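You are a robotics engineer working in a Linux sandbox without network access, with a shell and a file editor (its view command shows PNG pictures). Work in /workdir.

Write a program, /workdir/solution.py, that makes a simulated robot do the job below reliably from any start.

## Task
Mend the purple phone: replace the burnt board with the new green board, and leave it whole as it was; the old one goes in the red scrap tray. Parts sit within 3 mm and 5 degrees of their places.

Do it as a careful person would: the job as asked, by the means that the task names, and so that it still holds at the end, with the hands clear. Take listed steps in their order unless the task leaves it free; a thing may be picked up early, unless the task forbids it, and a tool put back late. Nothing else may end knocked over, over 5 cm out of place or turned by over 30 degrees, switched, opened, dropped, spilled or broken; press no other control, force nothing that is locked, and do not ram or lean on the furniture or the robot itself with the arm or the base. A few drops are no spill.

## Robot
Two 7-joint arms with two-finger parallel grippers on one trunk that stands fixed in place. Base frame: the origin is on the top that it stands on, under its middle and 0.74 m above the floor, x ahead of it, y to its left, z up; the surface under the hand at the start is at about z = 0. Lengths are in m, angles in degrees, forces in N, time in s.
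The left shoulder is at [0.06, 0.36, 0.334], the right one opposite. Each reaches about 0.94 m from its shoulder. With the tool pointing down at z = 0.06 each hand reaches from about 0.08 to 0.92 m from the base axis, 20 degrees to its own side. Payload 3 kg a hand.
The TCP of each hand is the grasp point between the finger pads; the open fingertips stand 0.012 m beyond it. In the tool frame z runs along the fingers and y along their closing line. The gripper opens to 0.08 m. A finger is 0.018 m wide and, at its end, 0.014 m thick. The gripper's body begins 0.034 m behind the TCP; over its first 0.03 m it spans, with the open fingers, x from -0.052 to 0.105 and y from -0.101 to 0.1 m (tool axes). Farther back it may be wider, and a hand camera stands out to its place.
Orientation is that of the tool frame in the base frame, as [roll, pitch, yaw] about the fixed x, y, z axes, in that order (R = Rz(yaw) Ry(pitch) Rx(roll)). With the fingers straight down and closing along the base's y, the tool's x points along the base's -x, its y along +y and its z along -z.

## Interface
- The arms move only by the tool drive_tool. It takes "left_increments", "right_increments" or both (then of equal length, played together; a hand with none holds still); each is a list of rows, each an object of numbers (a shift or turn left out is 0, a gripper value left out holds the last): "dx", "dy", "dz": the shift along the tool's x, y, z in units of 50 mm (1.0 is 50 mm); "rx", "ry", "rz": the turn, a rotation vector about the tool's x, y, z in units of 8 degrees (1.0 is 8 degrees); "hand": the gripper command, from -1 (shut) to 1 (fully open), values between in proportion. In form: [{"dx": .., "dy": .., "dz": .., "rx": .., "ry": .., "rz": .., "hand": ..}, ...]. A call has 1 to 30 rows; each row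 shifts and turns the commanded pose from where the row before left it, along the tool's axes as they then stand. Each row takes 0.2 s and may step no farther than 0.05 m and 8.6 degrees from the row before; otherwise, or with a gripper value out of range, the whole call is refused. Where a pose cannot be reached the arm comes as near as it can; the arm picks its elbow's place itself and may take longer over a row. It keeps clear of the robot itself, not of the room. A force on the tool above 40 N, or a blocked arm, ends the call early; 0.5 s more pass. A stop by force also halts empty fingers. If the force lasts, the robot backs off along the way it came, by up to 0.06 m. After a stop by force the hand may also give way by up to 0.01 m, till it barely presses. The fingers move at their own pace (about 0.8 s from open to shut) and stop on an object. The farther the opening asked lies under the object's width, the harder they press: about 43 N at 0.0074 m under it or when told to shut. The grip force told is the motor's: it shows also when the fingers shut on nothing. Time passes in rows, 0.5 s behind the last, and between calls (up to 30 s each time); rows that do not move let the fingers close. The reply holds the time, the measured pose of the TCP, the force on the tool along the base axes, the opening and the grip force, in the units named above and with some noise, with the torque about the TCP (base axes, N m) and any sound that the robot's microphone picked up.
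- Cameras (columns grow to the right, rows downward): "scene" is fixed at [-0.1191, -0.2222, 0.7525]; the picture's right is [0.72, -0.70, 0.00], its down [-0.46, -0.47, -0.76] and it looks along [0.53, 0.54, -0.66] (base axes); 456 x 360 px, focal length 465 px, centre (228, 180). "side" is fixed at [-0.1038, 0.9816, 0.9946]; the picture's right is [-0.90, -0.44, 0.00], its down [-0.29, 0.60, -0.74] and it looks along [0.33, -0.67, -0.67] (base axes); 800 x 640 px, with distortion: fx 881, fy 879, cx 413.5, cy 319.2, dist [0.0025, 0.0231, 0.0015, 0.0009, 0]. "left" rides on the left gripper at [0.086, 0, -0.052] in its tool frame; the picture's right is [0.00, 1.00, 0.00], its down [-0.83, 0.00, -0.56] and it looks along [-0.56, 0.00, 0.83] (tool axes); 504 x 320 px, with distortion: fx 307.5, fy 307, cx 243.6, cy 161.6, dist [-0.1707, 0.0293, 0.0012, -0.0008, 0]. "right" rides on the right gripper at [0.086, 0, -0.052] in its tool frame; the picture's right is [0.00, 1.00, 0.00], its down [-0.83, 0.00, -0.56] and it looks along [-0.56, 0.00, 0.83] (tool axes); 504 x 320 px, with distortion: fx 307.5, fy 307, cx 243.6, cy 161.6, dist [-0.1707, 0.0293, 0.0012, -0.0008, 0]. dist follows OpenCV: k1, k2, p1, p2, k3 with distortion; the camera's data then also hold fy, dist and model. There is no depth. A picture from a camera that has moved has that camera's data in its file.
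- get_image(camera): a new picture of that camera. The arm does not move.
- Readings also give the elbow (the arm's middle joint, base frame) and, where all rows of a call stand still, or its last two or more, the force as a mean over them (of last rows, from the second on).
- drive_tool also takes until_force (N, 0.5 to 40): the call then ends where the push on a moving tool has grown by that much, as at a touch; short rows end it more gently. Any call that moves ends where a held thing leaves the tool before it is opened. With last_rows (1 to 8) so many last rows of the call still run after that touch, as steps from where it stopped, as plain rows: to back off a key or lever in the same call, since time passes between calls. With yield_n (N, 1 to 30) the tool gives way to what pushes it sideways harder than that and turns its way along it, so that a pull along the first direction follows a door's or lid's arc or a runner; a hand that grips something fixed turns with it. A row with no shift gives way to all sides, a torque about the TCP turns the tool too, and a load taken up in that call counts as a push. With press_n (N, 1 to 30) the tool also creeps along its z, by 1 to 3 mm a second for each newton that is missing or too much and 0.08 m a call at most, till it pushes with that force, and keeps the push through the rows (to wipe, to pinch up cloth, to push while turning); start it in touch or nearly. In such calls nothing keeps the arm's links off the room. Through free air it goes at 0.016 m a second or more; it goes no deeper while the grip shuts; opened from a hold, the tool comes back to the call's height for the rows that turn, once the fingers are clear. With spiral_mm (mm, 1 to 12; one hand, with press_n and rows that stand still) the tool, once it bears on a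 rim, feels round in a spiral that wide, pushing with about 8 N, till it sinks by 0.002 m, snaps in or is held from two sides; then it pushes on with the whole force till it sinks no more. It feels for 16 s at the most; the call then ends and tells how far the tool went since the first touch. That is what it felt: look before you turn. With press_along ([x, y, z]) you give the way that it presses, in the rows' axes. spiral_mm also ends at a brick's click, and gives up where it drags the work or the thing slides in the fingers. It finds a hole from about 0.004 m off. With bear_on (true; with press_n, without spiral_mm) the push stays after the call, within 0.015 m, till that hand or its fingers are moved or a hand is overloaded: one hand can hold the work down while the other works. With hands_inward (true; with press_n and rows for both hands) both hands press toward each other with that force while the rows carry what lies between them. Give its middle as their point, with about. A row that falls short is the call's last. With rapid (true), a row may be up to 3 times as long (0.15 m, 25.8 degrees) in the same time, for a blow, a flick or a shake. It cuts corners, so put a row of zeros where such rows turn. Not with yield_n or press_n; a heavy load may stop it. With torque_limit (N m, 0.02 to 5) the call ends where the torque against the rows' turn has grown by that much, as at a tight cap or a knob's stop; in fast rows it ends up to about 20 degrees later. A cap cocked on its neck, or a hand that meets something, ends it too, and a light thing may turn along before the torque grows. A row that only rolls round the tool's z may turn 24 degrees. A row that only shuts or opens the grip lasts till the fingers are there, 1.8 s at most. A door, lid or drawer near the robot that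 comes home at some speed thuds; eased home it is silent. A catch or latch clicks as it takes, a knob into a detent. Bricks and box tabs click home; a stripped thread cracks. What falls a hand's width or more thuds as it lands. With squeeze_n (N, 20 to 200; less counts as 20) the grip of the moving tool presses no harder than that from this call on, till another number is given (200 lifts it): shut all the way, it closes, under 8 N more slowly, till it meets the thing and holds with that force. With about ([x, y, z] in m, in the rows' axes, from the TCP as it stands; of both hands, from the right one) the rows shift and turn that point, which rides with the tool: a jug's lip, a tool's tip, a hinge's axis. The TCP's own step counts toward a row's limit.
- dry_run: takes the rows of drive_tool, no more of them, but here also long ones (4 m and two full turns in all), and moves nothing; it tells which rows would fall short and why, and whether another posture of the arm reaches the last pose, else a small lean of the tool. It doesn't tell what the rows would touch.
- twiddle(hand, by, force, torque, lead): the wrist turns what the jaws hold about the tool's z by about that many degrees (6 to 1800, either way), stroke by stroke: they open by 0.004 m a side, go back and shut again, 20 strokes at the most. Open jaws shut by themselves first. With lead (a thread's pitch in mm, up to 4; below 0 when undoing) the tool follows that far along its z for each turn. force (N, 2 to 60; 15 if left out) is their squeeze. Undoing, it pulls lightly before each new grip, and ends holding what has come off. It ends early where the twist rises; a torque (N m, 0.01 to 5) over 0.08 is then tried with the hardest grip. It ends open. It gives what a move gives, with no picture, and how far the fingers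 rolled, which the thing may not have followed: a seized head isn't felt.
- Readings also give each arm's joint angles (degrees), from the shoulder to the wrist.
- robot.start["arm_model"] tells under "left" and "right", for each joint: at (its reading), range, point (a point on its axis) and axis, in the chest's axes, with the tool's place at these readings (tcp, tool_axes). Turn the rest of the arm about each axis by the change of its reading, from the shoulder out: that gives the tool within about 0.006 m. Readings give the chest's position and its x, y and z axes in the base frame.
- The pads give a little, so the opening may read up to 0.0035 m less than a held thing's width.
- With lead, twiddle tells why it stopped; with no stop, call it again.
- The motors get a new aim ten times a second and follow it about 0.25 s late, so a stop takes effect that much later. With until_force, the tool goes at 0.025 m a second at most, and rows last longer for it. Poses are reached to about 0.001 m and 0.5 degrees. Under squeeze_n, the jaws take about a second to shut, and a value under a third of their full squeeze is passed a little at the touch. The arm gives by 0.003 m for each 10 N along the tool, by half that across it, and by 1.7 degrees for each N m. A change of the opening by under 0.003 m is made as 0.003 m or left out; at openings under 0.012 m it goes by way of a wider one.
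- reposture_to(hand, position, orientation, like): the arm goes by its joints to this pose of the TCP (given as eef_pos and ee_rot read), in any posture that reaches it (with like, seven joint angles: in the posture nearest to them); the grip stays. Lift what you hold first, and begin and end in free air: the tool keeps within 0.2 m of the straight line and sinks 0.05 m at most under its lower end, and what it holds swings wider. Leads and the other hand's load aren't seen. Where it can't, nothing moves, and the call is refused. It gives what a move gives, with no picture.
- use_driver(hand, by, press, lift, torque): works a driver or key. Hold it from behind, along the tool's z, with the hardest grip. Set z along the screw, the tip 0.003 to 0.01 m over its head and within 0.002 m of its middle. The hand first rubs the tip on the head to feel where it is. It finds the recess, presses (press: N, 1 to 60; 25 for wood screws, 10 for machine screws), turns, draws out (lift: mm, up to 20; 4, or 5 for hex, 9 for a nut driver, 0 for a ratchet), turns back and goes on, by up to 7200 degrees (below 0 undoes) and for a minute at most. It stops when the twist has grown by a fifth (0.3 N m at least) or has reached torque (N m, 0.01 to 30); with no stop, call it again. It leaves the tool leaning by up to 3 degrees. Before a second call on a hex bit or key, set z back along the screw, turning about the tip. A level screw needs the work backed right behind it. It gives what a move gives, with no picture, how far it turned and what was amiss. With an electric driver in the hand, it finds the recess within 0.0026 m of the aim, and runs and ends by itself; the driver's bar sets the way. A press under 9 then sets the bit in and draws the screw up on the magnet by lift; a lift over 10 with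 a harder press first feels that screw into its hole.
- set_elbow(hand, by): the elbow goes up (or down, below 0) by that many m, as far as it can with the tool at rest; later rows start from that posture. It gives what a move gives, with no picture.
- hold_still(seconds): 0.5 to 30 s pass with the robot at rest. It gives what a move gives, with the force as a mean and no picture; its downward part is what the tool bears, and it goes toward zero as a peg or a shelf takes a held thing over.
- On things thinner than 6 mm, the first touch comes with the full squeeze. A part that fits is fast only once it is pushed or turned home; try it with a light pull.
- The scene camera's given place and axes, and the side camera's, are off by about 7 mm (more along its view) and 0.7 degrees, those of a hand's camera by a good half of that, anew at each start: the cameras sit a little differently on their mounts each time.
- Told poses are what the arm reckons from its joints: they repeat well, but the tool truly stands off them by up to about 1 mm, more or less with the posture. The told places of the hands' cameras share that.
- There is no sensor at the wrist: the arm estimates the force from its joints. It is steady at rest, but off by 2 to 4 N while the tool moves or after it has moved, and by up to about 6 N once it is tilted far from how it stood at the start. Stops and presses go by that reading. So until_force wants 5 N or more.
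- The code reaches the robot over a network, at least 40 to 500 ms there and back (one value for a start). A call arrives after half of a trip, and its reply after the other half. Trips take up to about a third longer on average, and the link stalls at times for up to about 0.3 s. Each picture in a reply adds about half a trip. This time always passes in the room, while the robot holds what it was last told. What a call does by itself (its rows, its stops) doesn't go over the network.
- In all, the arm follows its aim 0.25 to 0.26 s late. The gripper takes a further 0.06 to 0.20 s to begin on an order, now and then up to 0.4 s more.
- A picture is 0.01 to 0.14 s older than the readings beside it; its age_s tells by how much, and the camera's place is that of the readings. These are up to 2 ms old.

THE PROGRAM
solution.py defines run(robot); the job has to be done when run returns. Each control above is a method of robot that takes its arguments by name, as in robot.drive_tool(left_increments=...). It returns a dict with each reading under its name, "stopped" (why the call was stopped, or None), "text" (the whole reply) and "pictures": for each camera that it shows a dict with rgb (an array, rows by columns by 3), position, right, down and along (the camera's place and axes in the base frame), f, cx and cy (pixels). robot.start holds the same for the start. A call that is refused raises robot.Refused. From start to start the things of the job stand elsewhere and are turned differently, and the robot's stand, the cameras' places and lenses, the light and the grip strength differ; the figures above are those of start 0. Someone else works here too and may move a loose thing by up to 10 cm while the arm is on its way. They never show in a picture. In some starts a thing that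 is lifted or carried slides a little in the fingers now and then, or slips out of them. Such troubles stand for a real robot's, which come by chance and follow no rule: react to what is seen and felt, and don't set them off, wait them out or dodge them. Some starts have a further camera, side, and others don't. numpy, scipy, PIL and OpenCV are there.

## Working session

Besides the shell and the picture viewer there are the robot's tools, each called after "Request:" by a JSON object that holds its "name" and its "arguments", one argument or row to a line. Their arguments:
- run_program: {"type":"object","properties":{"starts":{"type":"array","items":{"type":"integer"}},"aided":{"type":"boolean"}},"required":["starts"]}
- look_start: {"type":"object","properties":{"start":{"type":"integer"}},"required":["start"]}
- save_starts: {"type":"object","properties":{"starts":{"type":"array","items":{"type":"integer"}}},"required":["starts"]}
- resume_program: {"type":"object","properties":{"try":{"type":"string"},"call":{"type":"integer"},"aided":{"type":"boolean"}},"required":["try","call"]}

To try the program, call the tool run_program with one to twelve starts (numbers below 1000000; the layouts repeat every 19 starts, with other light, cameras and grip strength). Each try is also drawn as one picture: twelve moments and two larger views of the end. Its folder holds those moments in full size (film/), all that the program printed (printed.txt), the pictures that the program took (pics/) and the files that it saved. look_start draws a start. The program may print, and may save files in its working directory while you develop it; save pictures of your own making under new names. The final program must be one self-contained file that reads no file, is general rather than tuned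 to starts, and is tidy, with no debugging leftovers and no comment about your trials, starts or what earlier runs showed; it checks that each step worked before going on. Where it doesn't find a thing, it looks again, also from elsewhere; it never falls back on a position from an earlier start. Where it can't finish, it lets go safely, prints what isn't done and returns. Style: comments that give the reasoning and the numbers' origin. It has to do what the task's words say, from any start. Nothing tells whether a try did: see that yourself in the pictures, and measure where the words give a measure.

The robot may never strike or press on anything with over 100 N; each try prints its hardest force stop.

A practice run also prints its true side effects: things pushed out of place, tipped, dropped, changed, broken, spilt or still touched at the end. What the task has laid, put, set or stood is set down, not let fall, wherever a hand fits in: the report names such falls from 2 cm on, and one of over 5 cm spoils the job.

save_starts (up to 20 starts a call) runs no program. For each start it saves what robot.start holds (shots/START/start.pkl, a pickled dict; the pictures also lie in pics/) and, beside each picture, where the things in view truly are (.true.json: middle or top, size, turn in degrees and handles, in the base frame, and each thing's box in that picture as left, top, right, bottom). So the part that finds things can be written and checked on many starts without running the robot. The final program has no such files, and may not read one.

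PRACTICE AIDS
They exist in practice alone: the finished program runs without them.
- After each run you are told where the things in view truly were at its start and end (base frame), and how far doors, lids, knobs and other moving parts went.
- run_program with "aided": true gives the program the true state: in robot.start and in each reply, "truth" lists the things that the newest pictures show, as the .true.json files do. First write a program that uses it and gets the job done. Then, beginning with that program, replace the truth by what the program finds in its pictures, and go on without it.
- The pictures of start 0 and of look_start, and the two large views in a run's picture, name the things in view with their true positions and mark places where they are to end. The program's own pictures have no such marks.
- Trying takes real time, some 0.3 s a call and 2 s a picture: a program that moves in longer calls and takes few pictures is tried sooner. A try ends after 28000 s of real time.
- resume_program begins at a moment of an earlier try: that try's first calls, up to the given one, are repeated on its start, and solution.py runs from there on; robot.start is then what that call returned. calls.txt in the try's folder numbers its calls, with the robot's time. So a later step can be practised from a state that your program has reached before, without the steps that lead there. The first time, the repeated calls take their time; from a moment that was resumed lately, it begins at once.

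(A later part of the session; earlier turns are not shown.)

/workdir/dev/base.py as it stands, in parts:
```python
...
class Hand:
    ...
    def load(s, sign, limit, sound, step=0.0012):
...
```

```bash
cd /workdir; cat dev/e13.py; cat dev/vis.py; cat dev/mounts.py; cat dev/mont.py dev/zoom.py
```

```text
PARTS = dict(cover=('purple', 0., 0.058, 0.0435, 0.030, 0.040), aerial=('aerial', -0.049, 0.053, 0.044, 0.031, 0.038), battery=('silver battery', -0.006, 0.044, 0.045, 0.032, 0.038),
             speaker=('speaker', -0.0435, 0.048, 0.0455, 0.032, 0.037), old=('burnt', -0.051, 0.046, 0.044, 0.031, 0.037), new=('new green', -0.051, 0.046, 0.044, 0.031, 0.037))
def run(robot):
    L = Hand(robot, 'left'); A = Hand(robot, 'right')
    T = {t['name']: t for t in robot.start['truth']}
    L.move([L.p[0], L.p[1], 0.36]); L.move([0.33, 0.66, 0.36]); L.say('left away')
    A.move([A.p[0], A.p[1], 0.34]); A.move([0.38, A.p[1], 0.34])
    A.note(robot.reposture_to(hand='right', position=[0.36, 0.10, 0.33], orientation=[180, 0, 180], like=[50, 0, 10, 120, 0, 55, 65])); A.aim, A.aim_R = A.p, A.R
    A.move([0.36, 0.10, 0.32], down(0, 20)); A.pic('survey'); A.say('survey'); print(A.reply['right_joint angles'])
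    A.move([0.30, 0.22, 0.22], down(0, 20)); A.pic('survey'); A.say('survey')
    A.move([0.33, -0.02, 0.22], down(0, 20)); A.pic('survey'); A.say('survey')
    px, py, _ = T['purple back cover']['centre']
    A.move([px, py-0.16, 0.07], down())
    for g in (0.08, 0.055, 0.03, 0.0):
        A.grip(g); A.pic('fingers')
    A.grip(0.08)
    for yaw, pitch, dx, z, g in [(-30, 0, -0.03, 0.09, 0.08), (30, 0, -0.03, 0.09, 0.08), (0, 25, 0.03, 0.12, 0.08), (0, 0, -0.03, 0.13, 0.08)]:
        A.move([px+dx, py, z], down(yaw, pitch), gap=g); A.pic('calib')
    def holder():
        t = A.tr('clamped'); return np.array(t['centre'][:2]) - [0.004, 0], t['yaw']+90
    park = dict(cover=(0.06, -0.115), aerial=(-0.04, -0.115), battery=(0.085, -0.195), speaker=(0.02, -0.195))
    hold = {}
    def seat(k):
        c, yaw = holder()
        return np.r_[c, PARTS[k][3]] + turn('z', yaw) @ [PARTS[k][1], 0, 0], down(yaw)
    def pick(k, off=0.):
        name, dx, w, z, zb, zt = PARTS[k]
        for i in range(4):
            t = A.tr(name)
            if t is None:
                A.move([A.p[0], A.p[1], 0.2]); A.pic('search'); t = A.tr(name)
            R = down(t['yaw']+90); p = np.r_[t['centre'][:2], t['foot_top_z'][0] + z - zb] + turn('z', t['yaw']+90) @ [off, 0, 0]
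            A.move(np.r_[p[:2], 0.06], R, gap=w+0.016); A.pic(k+'_hover')
            if A.tr(name) is None or A.tr(name)['centre'] != t['centre']: print('MOVED', k, t['centre']); A.show(name); continue
            A.sink(p, R, (0.012, 0.005, 0), until_force=8); A.pic(k+'_at')
            if A.tr(name) is None or A.tr(name)['centre'] != t['centre']: print('MOVED', k, t['centre']); A.show(name); A.move(np.r_[p[:2], 0.06]); continue
            A.grip(0.02, squeeze_n=40); A.say('grip '+k)
            A.move(np.r_[p[:2], 0.057], step=0.01); A.pic(k+'_lifted'); A.show(name)
            return
    for k in ('cover', 'aerial', 'battery', 'speaker', 'old'):
        name, dx, w, z, zb, zt = PARTS[k]
        p, R = seat(k)
        A.move(np.r_[p[:2], 0.07], R, gap=w+0.014); A.pic(k+'_pre'); A.show('clamped', name)
        p, R = seat(k)
        if k == 'speaker': p = p + [-0.0025, 0, -0.0008]
        A.sink(p, R, (0.012, 0.005, 0), until_force=8); A.pic(k+'_open')
        A.grip(0.02, squeeze_n=40); A.say('grip '+k)
        A.load(1, 34, 'pop')
        A.move(p + 0.013*UP, R, step=0.005); A.pic(k+'_up'); A.show('clamped', name); A.say('up')
        if k == 'old':
            t = T['red scrap tray']; q = np.r_[t['centre'][:2], z+0.013]; R = down()
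            A.move(np.r_[p[0], p[1]+0.08, q[2]], R)
        else:
            q = np.r_[px+park[k][0], py+park[k][1], z+0.013]; R = down()
        A.move(q, R); A.pic(k+'_carry'); A.show(name); A.say('carry')
        A.move(np.r_[q[:2], 0.028], R, until_force=8)
        A.move(np.r_[q[:2], 0.008], R, step=0.002, until_force=6)
        A.grip(w+0.012); A.move(np.r_[q[:2], 0.065]); A.pic(k+'_put'); A.show(name)
    for k in ('new', 'speaker', 'battery', 'aerial', 'cover'):
        name, dx, w, z, zb, zt = PARTS[k]
        if k == 'new': q = T['new green board']['centre']
        else: q = [px+park[k][0], py+park[k][1]]
        A.move([q[0], q[1], 0.09], down()); A.pic(k+'_find')
        sh = 0.004 if k == 'speaker' else 0.
        for i in range(3):
            pick(k, -0.007 if k == 'new' else sh)
            A.move([px+dx+sh, py, z+0.013], down())
            if A.gap > w-0.004: break
            A.say('LOST'); A.move([A.p[0], A.p[1], 0.1], gap=0.08); A.pic(k+'_lost'); A.show(name)
        off = np.array([sh, 0, 0])
        A.pic(k+'_over'); A.show('clamped', name); A.say('over')
        p, R = seat(k)
        t = A.tr(name)
        if t:
            e = np.array(t['centre'][:2]) + [-0.007*(k == 'new') + sh, 0] - A.p[:2]
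            print('   INHAND', k, np.round(e*1000, 1), round((t['foot_top_z'][0]-A.p[2])*1000, 1), t['yaw'], t['tilt'])
            if abs(e[0]) > 0.0015: off[0] -= e[0]
        p = p + off
        A.sink(p, R, (0.013, 0.011, 0.009))
        A.move(p - 0.002*UP, R, step=0.001, until_force=5); print('   REST above home', round((A.p[2]-z)*1000, 1))
        A.pic(k+'_in'); A.show(name)
        if A.p[2]-z < 0.0035:
            f0 = A.force.copy(); A.load(-1, 24, 'snap')
            for i in range(6):
                f = A.force - f0
                if f[2] < 3: break
                A.move(A.aim + np.r_[f[:2]*0.00012, (f[2]-1)*0.0003], trust=0, step=0.002); A.say('   unload')
        A.grip(w+0.006); A.grip(w+0.012); print('   after opening', A.sounds); p = p - off; A.aim = A.p
        A.move(np.r_[A.p[:2], 0.065]); A.pic(k+'_loose'); A.show(name)
        A.grip(0.0); held = A.sounds[-1:] == ['snap']
        for i in range(3):
            A.move(np.r_[p[:2], zt+0.0124+0.006], R)
            A.move(np.r_[p[:2], zt+0.0124-0.003], R, step=0.002, until_force=5); zc = A.p[2]
            print('   TOUCH above home', round((zc-zt-0.0124)*1000, 1))
            A.load(-1, 8 if held else 32, 'snap'); got = list(A.sounds)
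            A.move(A.aim + 0.016*UP, step=0.004, trust=0); A.aim, A.aim_R = A.p, A.R
            print('   sounds', A.sounds)
            if A.sounds and A.sounds[-1] == 'snap' or held and not A.sounds: break
            held = False
        A.move(np.r_[p[:2], 0.065], R, gap=0.07); A.pic(k+'_done'); A.show('clamped', name)
    A.move([px, py, 0.15])
import numpy as np, cv2, pickle, glob
from scipy.spatial.transform import Rotation
from scipy.optimize import least_squares
from scipy.ndimage import map_coordinates

def pose(t=(0, 0, 0), rotvec=(0, 0, 0)):
    M = np.eye(4); M[:3, :3] = Rotation.from_rotvec(rotvec).as_matrix(); M[:3, 3] = t
    return M
def flat(x, y, z=0., yaw=0.): return pose((x, y, z), (0, 0, np.radians(yaw)))
def apply(M, P): return P @ M[:3, :3].T + M[:3, 3]
inv = np.linalg.inv
CAM = np.eye(4); CAM[:3, :3] = np.array([[0, 1, 0], [-0.8276, 0, -0.5613], [-0.5613, 0, 0.8276]]).T; CAM[:3, 3] = [0.086, 0, -0.052]

class View:
    def __init__(s, f, mount=np.zeros(6)):
        r = pickle.load(open(f, 'rb')); p = r['pictures']['right']; s.p = p; s.name = f
        s.rgb = p['rgb'].astype(np.float32)
        s.told = np.eye(4); s.told[:3, :3] = Rotation.from_matrix(np.array([p['right'], p['down'], p['along']]).T).as_matrix(); s.told[:3, 3] = p['position']
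        s.truth = {t['name']: t for t in r.get('truth', [])}
        s.reading = r.get('reading')
        s.set(mount)
    def set(s, mount):
        s.cam = s.told @ pose(mount[:3], mount[3:]); s.inv = inv(s.cam)
    def project(s, P):
        C = apply(s.inv, P); p = s.p
        x, y = C[..., 0]/C[..., 2], C[..., 1]/C[..., 2]
        k1, k2, p1, p2, k3 = p['dist']; r2 = np.minimum(x*x+y*y, 2.); g = 1+r2*(k1+r2*(k2+r2*k3))
        return np.stack([p['f']*(x*g+2*p1*x*y+p2*(r2+2*x*x))+p['cx'], p['fy']*(y*g+p1*(r2+2*y*y)+2*p2*x*y)+p['cy']], -1)
    def ortho(s, M, xr, yr, z, res):
        # picture with +x up and +y left
        xs = np.arange(xr[1], xr[0], -res); ys = np.arange(yr[1], yr[0], -res)
        P = np.stack(np.broadcast_arrays(xs[:, None], ys[None, :], z), -1)
        uv = s.project(apply(M, P)).astype(np.float32)
        return cv2.remap(s.rgb, uv[..., 0], uv[..., 1], cv2.INTER_CUBIC)
def gridded(v, M, xr, yr, z, res=0.0002, gamma=0.7, step=0.01):
    im = np.clip(v.ortho(M, xr, yr, z, res), 0, 255)
    im = (255*(im/max(np.percentile(im, 99.5), 1)).clip(0, 1)**gamma).astype(np.uint8)[:, :, ::-1].copy()
    ov = im.copy()
    for x in np.arange(np.ceil(xr[0]/step)*step, xr[1], step):
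        r = int(round((xr[1]-x)/res)); cv2.line(ov, (0, r), (im.shape[1], r), (0, 255, 255), 1); cv2.putText(im, '%d' % round(x*1000), (2, r-2), 0, 0.4, (0, 255, 255), 1)
    for y in np.arange(np.ceil(yr[0]/step)*step, yr[1], step):
        c = int(round((yr[1]-y)/res)); cv2.line(ov, (c, 0), (c, im.shape[0]), (0, 255, 255), 1); cv2.putText(im, '%d' % round(y*1000), (c+2, 12), 0, 0.4, (0, 255, 255), 1)
    return cv2.addWeighted(im, 0.75, ov, 0.25, 0)
def F(run, tag): return sorted(glob.glob('/workdir/runs/%s/*%s.pkl' % (run, tag)))

COL = dict(blue=(25,125,170), dark=(55,55,60), black=(25,25,25), silver=(170,170,170), grey=(100,100,105), white=(190,190,190), purple=(90,45,130),
           gold=(170,125,40), green=(30,105,50), brown=(70,45,25), red=(175,35,30), orange=(175,105,25))
def step_of(inside, outside):
    if inside is None or outside is None: return np.zeros(3)
    d = np.subtract(COL[outside], COL[inside]); return d/np.linalg.norm(d)
class Model:
    """rows: point(3) tangent(3) step(3) drop(1) id; outward normal = tangent x up"""
    def __init__(s, spacing=0.002): s.rows = []; s.spacing = spacing; s.names = []
    def line(s, a, b, inside=None, outside=None, drop=0., n=None, name=''):
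        a, b = np.array(a, float)/1000, np.array(b, float)/1000; L = np.linalg.norm(b-a)
        n = n or max(1, int(round(L/s.spacing)))
        for t in (np.arange(n)+0.5)/n: s.rows.append(np.r_[a+t*(b-a), (b-a)/L, step_of(inside, outside), drop/1000, len(s.names)])
        s.names.append(name)
        return s
    def box(s, x0, x1, y0, y1, z, inside=None, outside=None, drop=0., corner=1., sides='nlfr', n=(None, None), name=''):
        c = corner
        if 'r' in sides: s.line((x0+c, y0, z), (x1-c, y0, z), inside, outside, drop, n[0], name+'.r')
        if 'f' in sides: s.line((x1, y0+c, z), (x1, y1-c, z), inside, outside, drop, n[1], name+'.f')
        if 'l' in sides: s.line((x1-c, y1, z), (x0+c, y1, z), inside, outside, drop, n[0], name+'.l')
        if 'n' in sides: s.line((x0, y1-c, z), (x0, y0+c, z), inside, outside, drop, n[1], name+'.n')
        return s
    def disc(s, x, y, r, z, inside=None, outside=None, n=8, name=''):
        for a in np.arange(n)*2*np.pi/n:
            s.rows.append(np.r_[np.array([x+r*np.cos(a), y+r*np.sin(a), z])/1000, -np.sin(a), np.cos(a), 0, step_of(inside, outside), 0, len(s.names)])
        s.names.append(name)
        return s
    @property
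    def E(s): return np.array(s.rows)
def points(E, M, v):
    P = E[:, :3].copy(); eye = apply(inv(M), v.cam[:3, 3])
    out = np.cross(E[:, 3:6], [0, 0, 1.])
    facing = ((eye-P)*out).sum(1) > 0
    P[:, 2] -= E[:, 9]*facing
    return P
def measure(v, E, M, reach):
    P = apply(M, points(E, M, v)); uv = v.project(P)
    t = v.project(P + E[:, 3:6] @ M[:3, :3].T*1e-4) - uv; t /= np.linalg.norm(t, axis=1, keepdims=True)
    n = np.c_[-t[:, 1], t[:, 0]]
    k = np.arange(-reach-1.5, reach+1.6, 0.5)
    g = uv[:, None, None]+k[None, :, None, None]*n[:, None, None]+np.array([-1.5, -0.5, 0.5, 1.5])[None, None, :, None]*t[:, None, None]
    g = g.reshape(len(E), -1, 2).astype(np.float32)
    prof = cv2.remap(v.rgb, g[..., 0], g[..., 1], cv2.INTER_CUBIC, borderMode=cv2.BORDER_REPLICATE).reshape(len(E), len(k), 4, 3).mean(2)
    d = prof[:, 4:]+prof[:, 3:-1]-prof[:, 1:-3]-prof[:, :-4]; k = k[2:-2]
    d /= 2
    r = np.where(E[:, 6:9].any(1)[:, None], (d*E[:, None, 6:9]).sum(2), np.linalg.norm(d, axis=2))
    peak = (r[:, 1:-1] >= r[:, :-2]) & (r[:, 1:-1] > r[:, 2:])
    sc = r[:, 1:-1]*peak*np.exp(-0.5*(k[1:-1]/(0.8*reach))**2)
    j = sc.argmax(1)+1; i = np.arange(len(E))
    a, b, c = r[i, j-1], r[i, j], r[i, j+1]
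    off = k[j]+0.25*(a-c)/np.minimum(a-2*b+c, -1e-6)
    H, W = v.rgb.shape[:2]
    inside = (uv > 3).all(1) & (uv < [W-4, H-4]).all(1) & (apply(v.inv, P)[:, 2] > 0.02)
    strength = np.where(sc.max(1) > 0, b, 0)
    off = np.where(strength > 0, off, 0)
    return uv+off[:, None]*n, n, strength, inside, off
def bundle(items, x0, prior, reaches=(8, 5, 3, 2, 2), verbose=False):
    """items(x) -> list of (view, E, M)"""
    x = np.array(x0, float); prior = np.array(prior, float)
    for reach in reaches:
        ms = [measure(v, E, M, reach) for v, E, M in items(x)]
        def res(z):
            out = []
            for (v, E, M), (q, n, st, ins, _) in zip(items(x0+z*prior), ms):
                out.append(((v.project(apply(M, points(E, M, v)))-q)*n).sum(1)*ins*np.clip((st-4)/15, 0, 1))
            return np.concatenate(out)
        z = (x-x0)/prior
        for it in range(4):
            r = res(z); J = np.array([(res(z+1e-3*e)-r)/1e-3 for e in np.eye(len(z))]).T
            w = 1/(1+(r/(0.2*reach))**2)
            z = z-np.linalg.solve(J.T@(J*w[:, None])+np.eye(len(z)), J.T@(w*r)+z)
        x = x0+z*prior
        if verbose: print(reach, 'med', np.median(np.abs(r[r != 0])).round(3))
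    return x
def overlay(v, E, M, scale=3, gamma=0.7, im=None, reach=3):
    if im is None:
        im = cv2.resize((255*(v.rgb/np.percentile(v.rgb, 99.7)).clip(0, 1)**gamma).astype(np.uint8)[:, :, ::-1].copy(), None, fx=scale, fy=scale, interpolation=cv2.INTER_CUBIC)
    q, n, st, ins, off = measure(v, E, M, reach); uv = q-off[:, None]*n
    for p, s, o, i in zip(uv, st, off, ins):
        if i: cv2.circle(im, tuple(np.round((p+0.5)*scale*4-2).astype(int)), 5, (0, 255, 0) if s > 8 and abs(o) < 0.8 else (0, 0, 255), -1, cv2.LINE_AA, 2)
    return im
def tool_of(v):
    r = v.reading; T = np.eye(4); T[:3, :3] = Rotation.from_euler('xyz', r['right_ee_rot'], degrees=True).as_matrix(); T[:3, 3] = r['right_eef_pos']
    return T
import numpy as np
def m(t, r): return np.r_[np.array(t)/1000, np.radians(r)]
MOUNT = {'012_start1': m([-2.68, 0.15, 3.95], [-0.16, -0.1, -0.07]), '012_start16': m([-1., 0.02, 16.05], [0.07, 0.02, -0.11])}
HOME = {'012_start1': (0.325, 0.05), '012_start16': (0.275, 0.1), '007_start0': (0.325, 0.1)}
import sys, cv2, numpy as np, os
# usage: mont.py out cols scale flip files...
out, cols, scale, flip = sys.argv[1], int(sys.argv[2]), float(sys.argv[3]), int(sys.argv[4])
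ims=[]
for f in sys.argv[5:]:
    im=cv2.imread(f)
    if im is None: print('missing',f); continue
    if flip: im=im[::-1,::-1].copy()
    im=cv2.resize(im,None,fx=scale,fy=scale,interpolation=cv2.INTER_CUBIC)
    cv2.putText(im,os.path.basename(f)[:-4],(5,18),0,0.6,(0,255,255),2)
    ims.append(im)
H=max(i.shape[0] for i in ims);W=max(i.shape[1] for i in ims)
ims=[cv2.copyMakeBorder(i,0,H-i.shape[0],0,W-i.shape[1],0) for i in ims]
while len(ims)%cols: ims.append(np.zeros_like(ims[0]))
cv2.imwrite(out,np.vstack([np.hstack(ims[i:i+cols]) for i in range(0,len(ims),cols)]))
import sys, cv2, numpy as np
# zoom.py out cols scale x0 y0 x1 y1 gamma files...
out, cols, sc = sys.argv[1], int(sys.argv[2]), int(sys.argv[3]); x0,y0,x1,y1 = map(int, sys.argv[4:8]); g=float(sys.argv[8])
ims=[]
for f in sys.argv[9:]:
    im=cv2.imread(f)[y0:y1,x0:x1]
    im=(255*(im/255.)**g).astype(np.uint8)
    im=cv2.resize(im,None,fx=sc,fy=sc,interpolation=cv2.INTER_CUBIC); ims.append(im)
while len(ims)%cols: ims.append(np.zeros_like(ims[0]))
cv2.imwrite(out,np.vstack([np.hstack(ims[i:i+cols]) for i in range(0,len(ims),cols)]))
```

```bash
cd /workdir; ls runs/015_start11 | head -150 | tr '\n' ' '; ls runs/015_start11/* -d | wc -l; python dev/mont.py tmp/a.png 3 1.2 1 runs/015_start11/*survey.png runs/015_start11/*old_carry.png runs/015_start11/*old_put.png runs/015_start11/*new_find.png
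```

```text
001_survey.pkl 001_survey.png 002_survey.pkl 002_survey.png 003_survey.pkl 003_survey.png 004_fingers.pkl 004_fingers.png 005_fingers.pkl 005_fingers.png 006_fingers.pkl 006_fingers.png 007_fingers.pkl 007_fingers.png 008_calib.pkl 008_calib.png 009_calib.pkl 009_calib.png 010_calib.pkl 010_calib.png 011_calib.pkl 011_calib.png 012_cover_pre.pkl 012_cover_pre.png 013_cover_open.pkl 013_cover_open.png 014_cover_up.pkl 014_cover_up.png 015_cover_carry.pkl 015_cover_carry.png 016_cover_put.pkl 016_cover_put.png 017_aerial_pre.pkl 017_aerial_pre.png 018_aerial_open.pkl 018_aerial_open.png 019_aerial_up.pkl 019_aerial_up.png 020_aerial_carry.pkl 020_aerial_carry.png 021_aerial_put.pkl 021_aerial_put.png 022_battery_pre.pkl 022_battery_pre.png 023_battery_open.pkl 023_battery_open.png 024_battery_up.pkl 024_battery_up.png 025_battery_carry.pkl 025_battery_carry.png 026_battery_put.pkl 026_battery_put.png 027_speaker_pre.pkl 027_speaker_pre.png 028_speaker_open.pkl 028_speaker_open.png 029_speaker_up.pkl 029_speaker_up.png 030_speaker_carry.pkl 030_speaker_carry.png 031_speaker_put.pkl 031_speaker_put.png 032_old_pre.pkl 032_old_pre.png 033_old_open.pkl 033_old_open.png 034_old_up.pkl 034_old_up.png 035_old_carry.pkl 035_old_carry.png 036_old_put.pkl 036_old_put.png 037_new_find.pkl 037_new_find.png 038_new_hover.pkl 038_new_hover.png 039_new_at.pkl 039_new_at.png 040_new_hover.pkl 040_new_hover.png 041_new_at.pkl 041_new_at.png 042_new_hover.pkl 042_new_hover.png 043_new_at.pkl 043_new_at.png 044_new_hover.pkl 044_new_hover.png 045_new_at.pkl 045_new_at.png 046_new_lifted.pkl 046_new_lifted.png 047_new_over.pkl 047_new_over.png 048_new_in.pkl 048_new_in.png 049_new_loose.pkl 049_new_loose.png 050_new_done.pkl 050_new_done.png 051_speaker_find.pkl 051_speaker_find.png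 052_speaker_hover.pkl 052_speaker_hover.png 053_speaker_at.pkl 053_speaker_at.png 054_speaker_lifted.pkl 054_speaker_lifted.png 055_speaker_over.pkl 055_speaker_over.png 056_speaker_in.pkl 056_speaker_in.png 057_speaker_loose.pkl 057_speaker_loose.png 058_speaker_done.pkl 058_speaker_done.png 059_battery_find.pkl 059_battery_find.png 060_battery_hover.pkl 060_battery_hover.png 061_battery_at.pkl 061_battery_at.png 062_battery_lifted.pkl 062_battery_lifted.png 063_battery_over.pkl 063_battery_over.png 064_battery_in.pkl 064_battery_in.png 065_battery_loose.pkl 065_battery_loose.png 066_battery_done.pkl 066_battery_done.png 067_aerial_find.pkl 067_aerial_find.png 068_aerial_hover.pkl 068_aerial_hover.png 069_aerial_at.pkl 069_aerial_at.png 070_aerial_lifted.pkl 070_aerial_lifted.png 071_aerial_over.pkl 071_aerial_over.png 072_aerial_in.pkl 072_aerial_in.png 073_aerial_loose.pkl 073_aerial_loose.png 074_aerial_done.pkl 074_aerial_done.png 075_cover_find.pkl 075_cover_find.png 170
```

View /workdir/tmp/a.png

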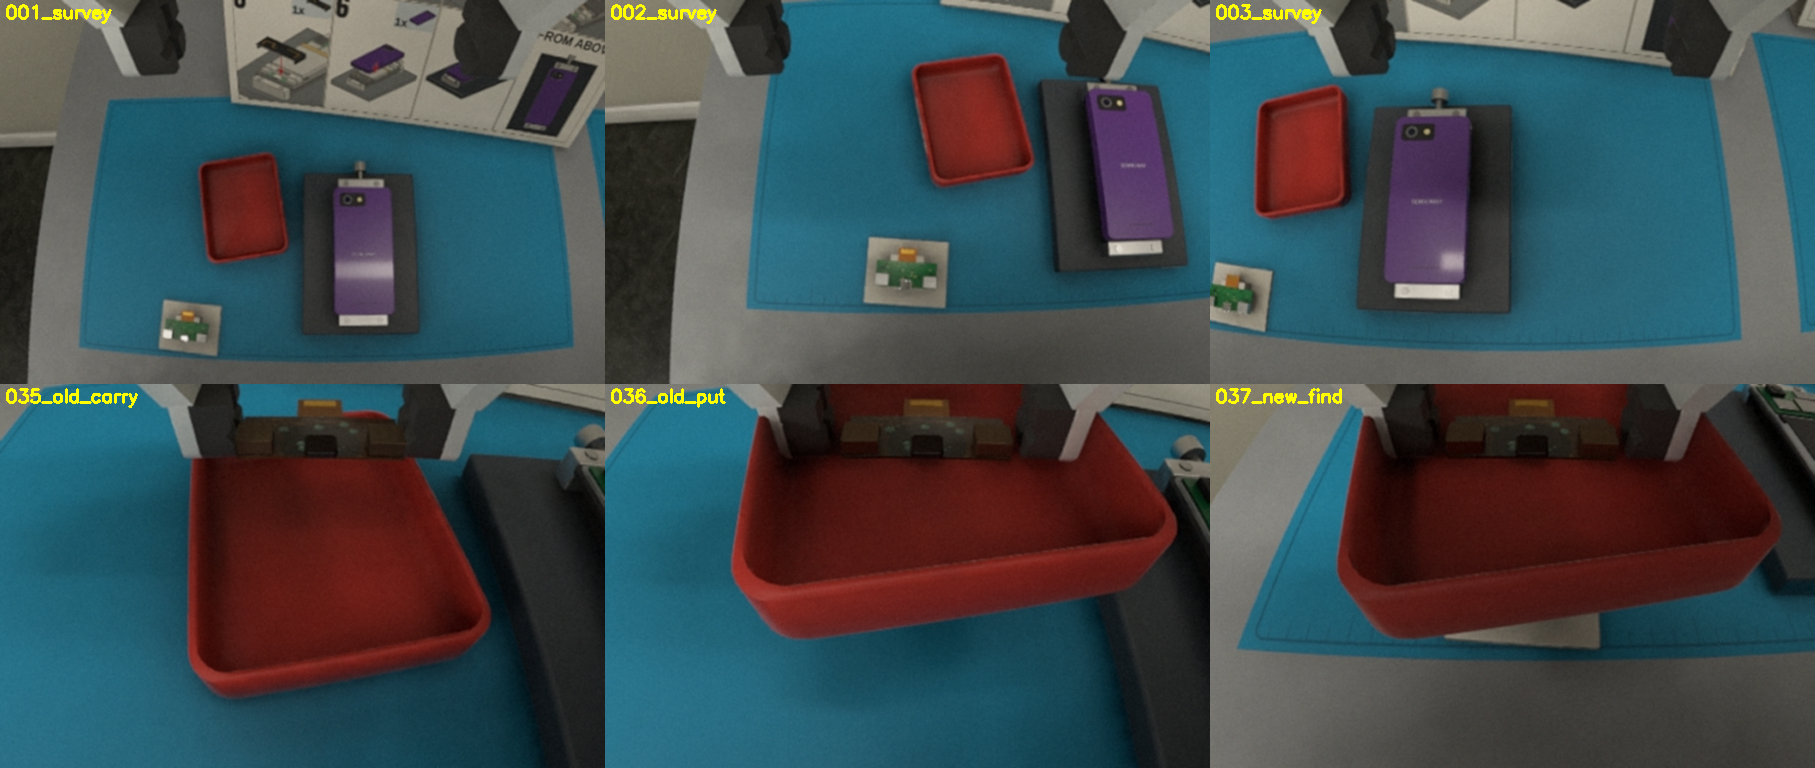

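```bash
cd /workdir; R=runs/015_start5; python dev/mont.py tmp/a.png 4 0.95 1 $R/*cover_pre.png $R/*cover_open.png $R/*cover_up.png $R/*cover_put.png $R/*aerial_pre.png $R/*aerial_open.png $R/*aerial_up.png $R/*aerial_put.png $R/*battery_pre.png $R/*battery_open.png $R/*battery_up.png $R/*battery_put.png $R/*speaker_pre.png $R/*speaker_open.png $R/*speaker_up.png $R/*speaker_put.png $R/*old_pre.png $R/*old_open.png $R/*old_up.png $R/*old_put.png
```

```text
(no output)
```

View /workdir/tmp/a.png

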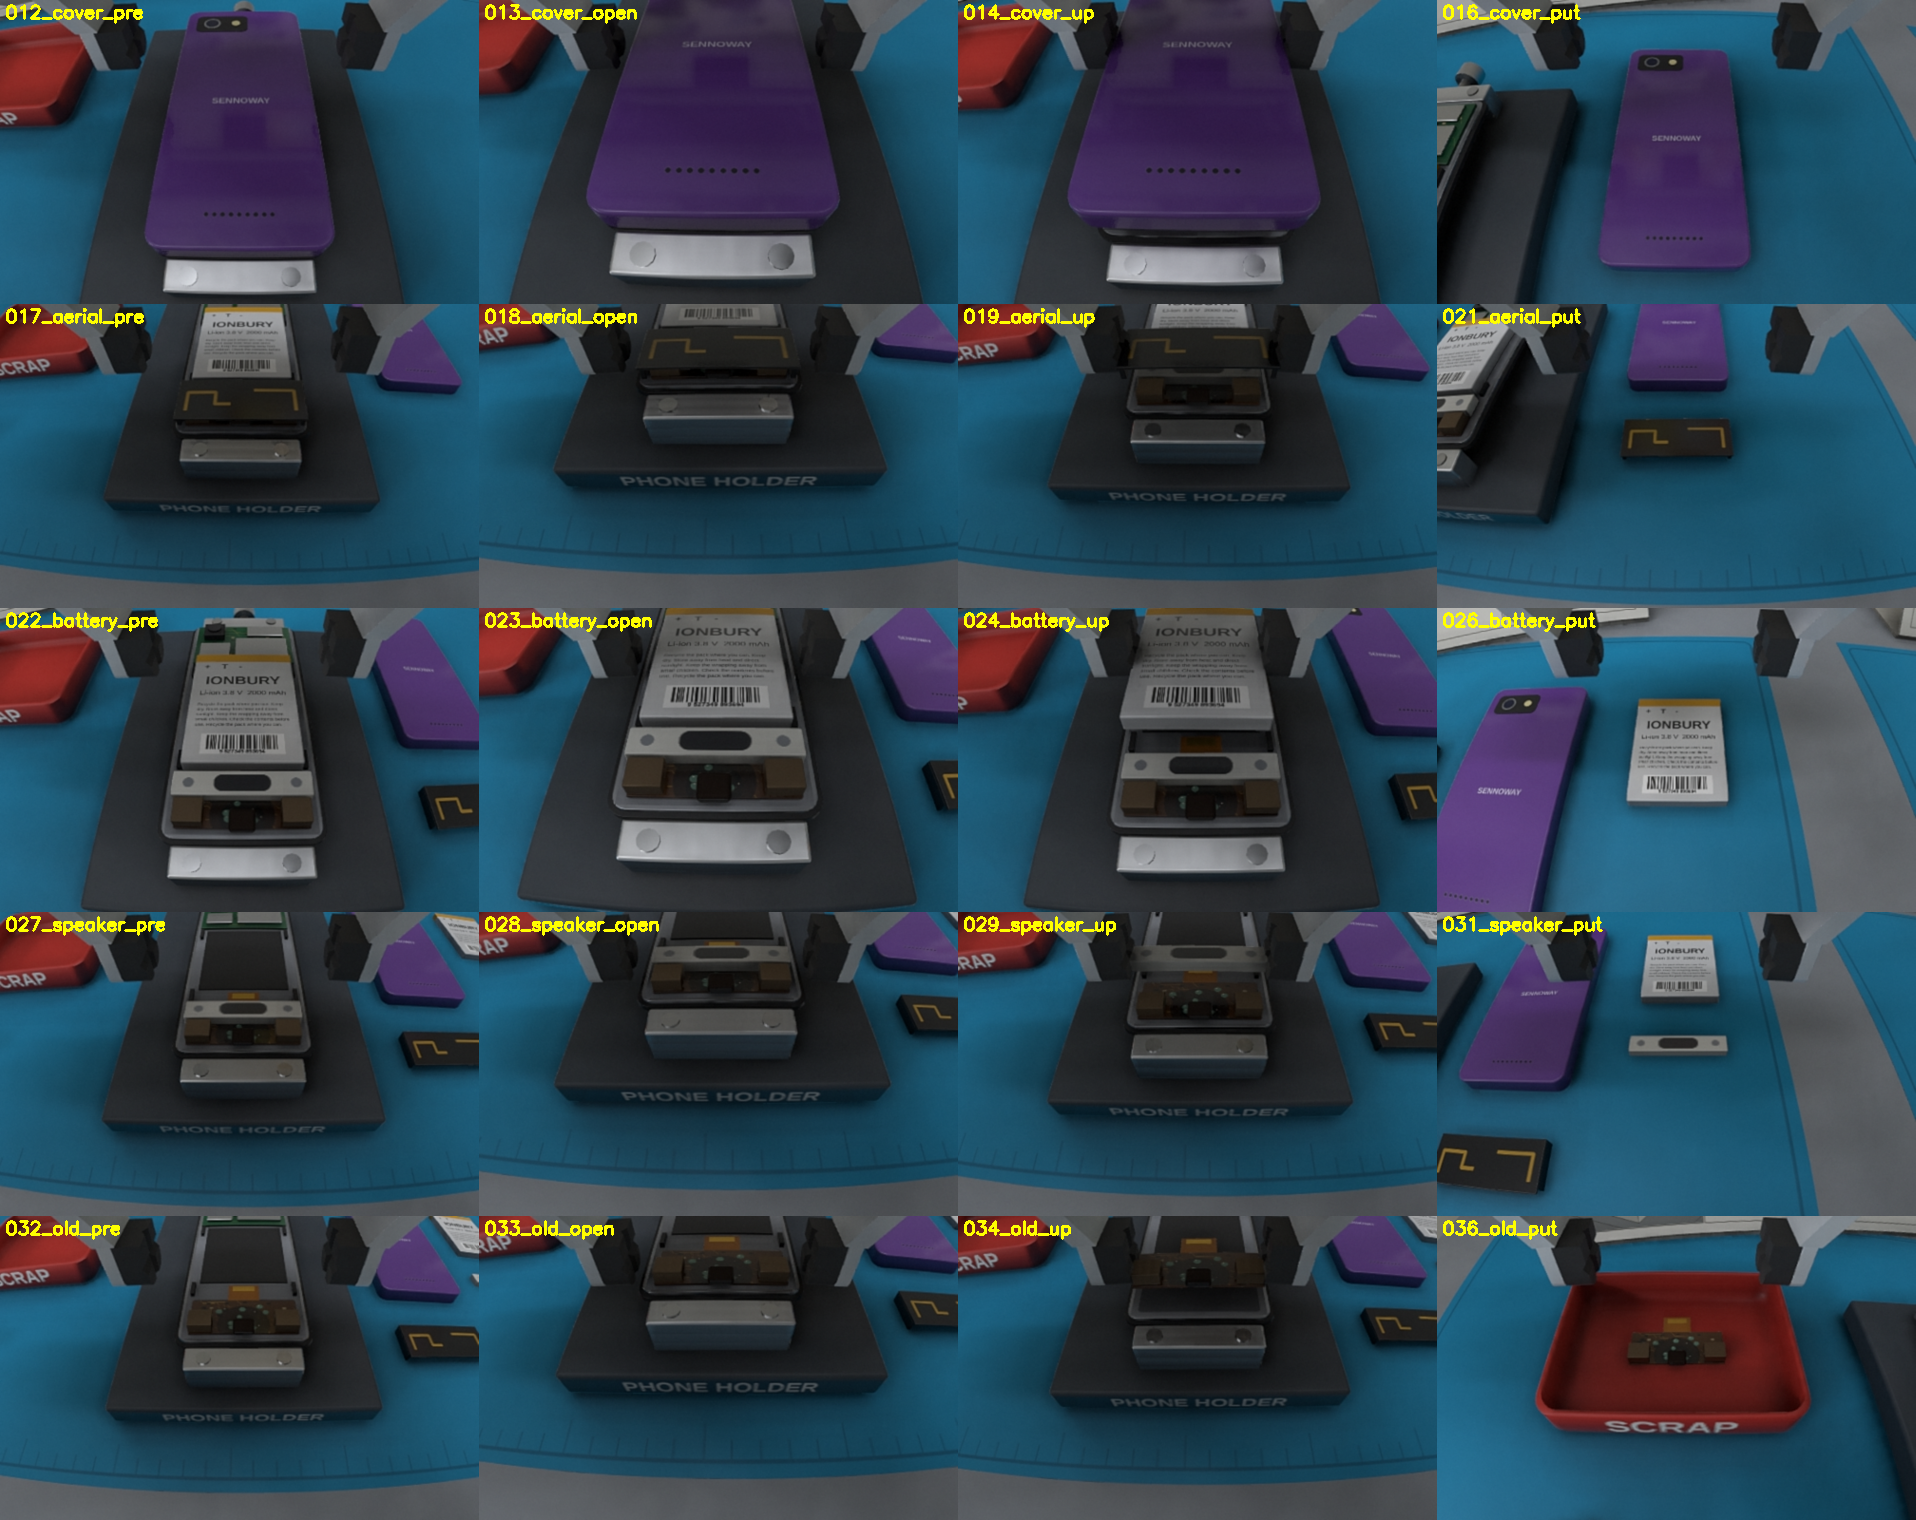

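```bash
cd /workdir; python dev/zoom.py tmp/a.png 2 3 80 220 400 320 0.6 runs/015_start5/*fingers.png runs/015_start10/*fingers.png runs/012_start16/*fingers.png; python - <<'E'
import pickle,glob
for f in sorted(glob.glob('/workdir/runs/015_start5/*fingers.pkl')):
    r=pickle.load(open(f,'rb')); print(r['reading']['right_finger_gap'], r['reading']['right_eef_pos'], r['reading']['right_ee_rot'])
print({k:(v if k!='rgb' else v.shape) for k,v in r['pictures']['right'].items()})
print(r['truth'][0]); print(r.keys())
E
```

```text
0.08 [0.3245, -0.11, 0.0702] [180.0, 0.1, -179.9]
0.055 [0.3245, -0.11, 0.0702] [180.0, 0.0, -180.0]
0.03 [0.3245, -0.1101, 0.0701] [180.0, 0.0, -180.0]
0.0 [0.3245, -0.1101, 0.0701] [180.0, 0.0, -180.0]
{'position': array([ 0.2373, -0.1106,  0.1237]), 'right': array([ 3.e-04,  1.e+00, -4.e-04]), 'down': array([8.268e-01, 1.000e-04, 5.626e-01]), 'along': array([ 5.626e-01, -5.000e-04, -8.268e-01]), 'f': 307.5, 'cx': 243.6, 'cy': 161.6, 'fy': 307.0, 'dist': array([-0.1707,  0.0293,  0.0012, -0.0008,  0.    ]), 'model': 'radial', 'age_s': 0.016, 'rgb': (320, 504, 3)}
{'name': 'new green board', 'centre': [0.271, 0.258, 0.016], 'size': [0.046, 0.032, 0.006], 'yaw': -74.0, 'tilt': 0, 'foot_top_z': [0.013, 0.019]}
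dict_keys(['stopped', 'text', 'taken', 'truth', 'pictures', 'reading'])
```

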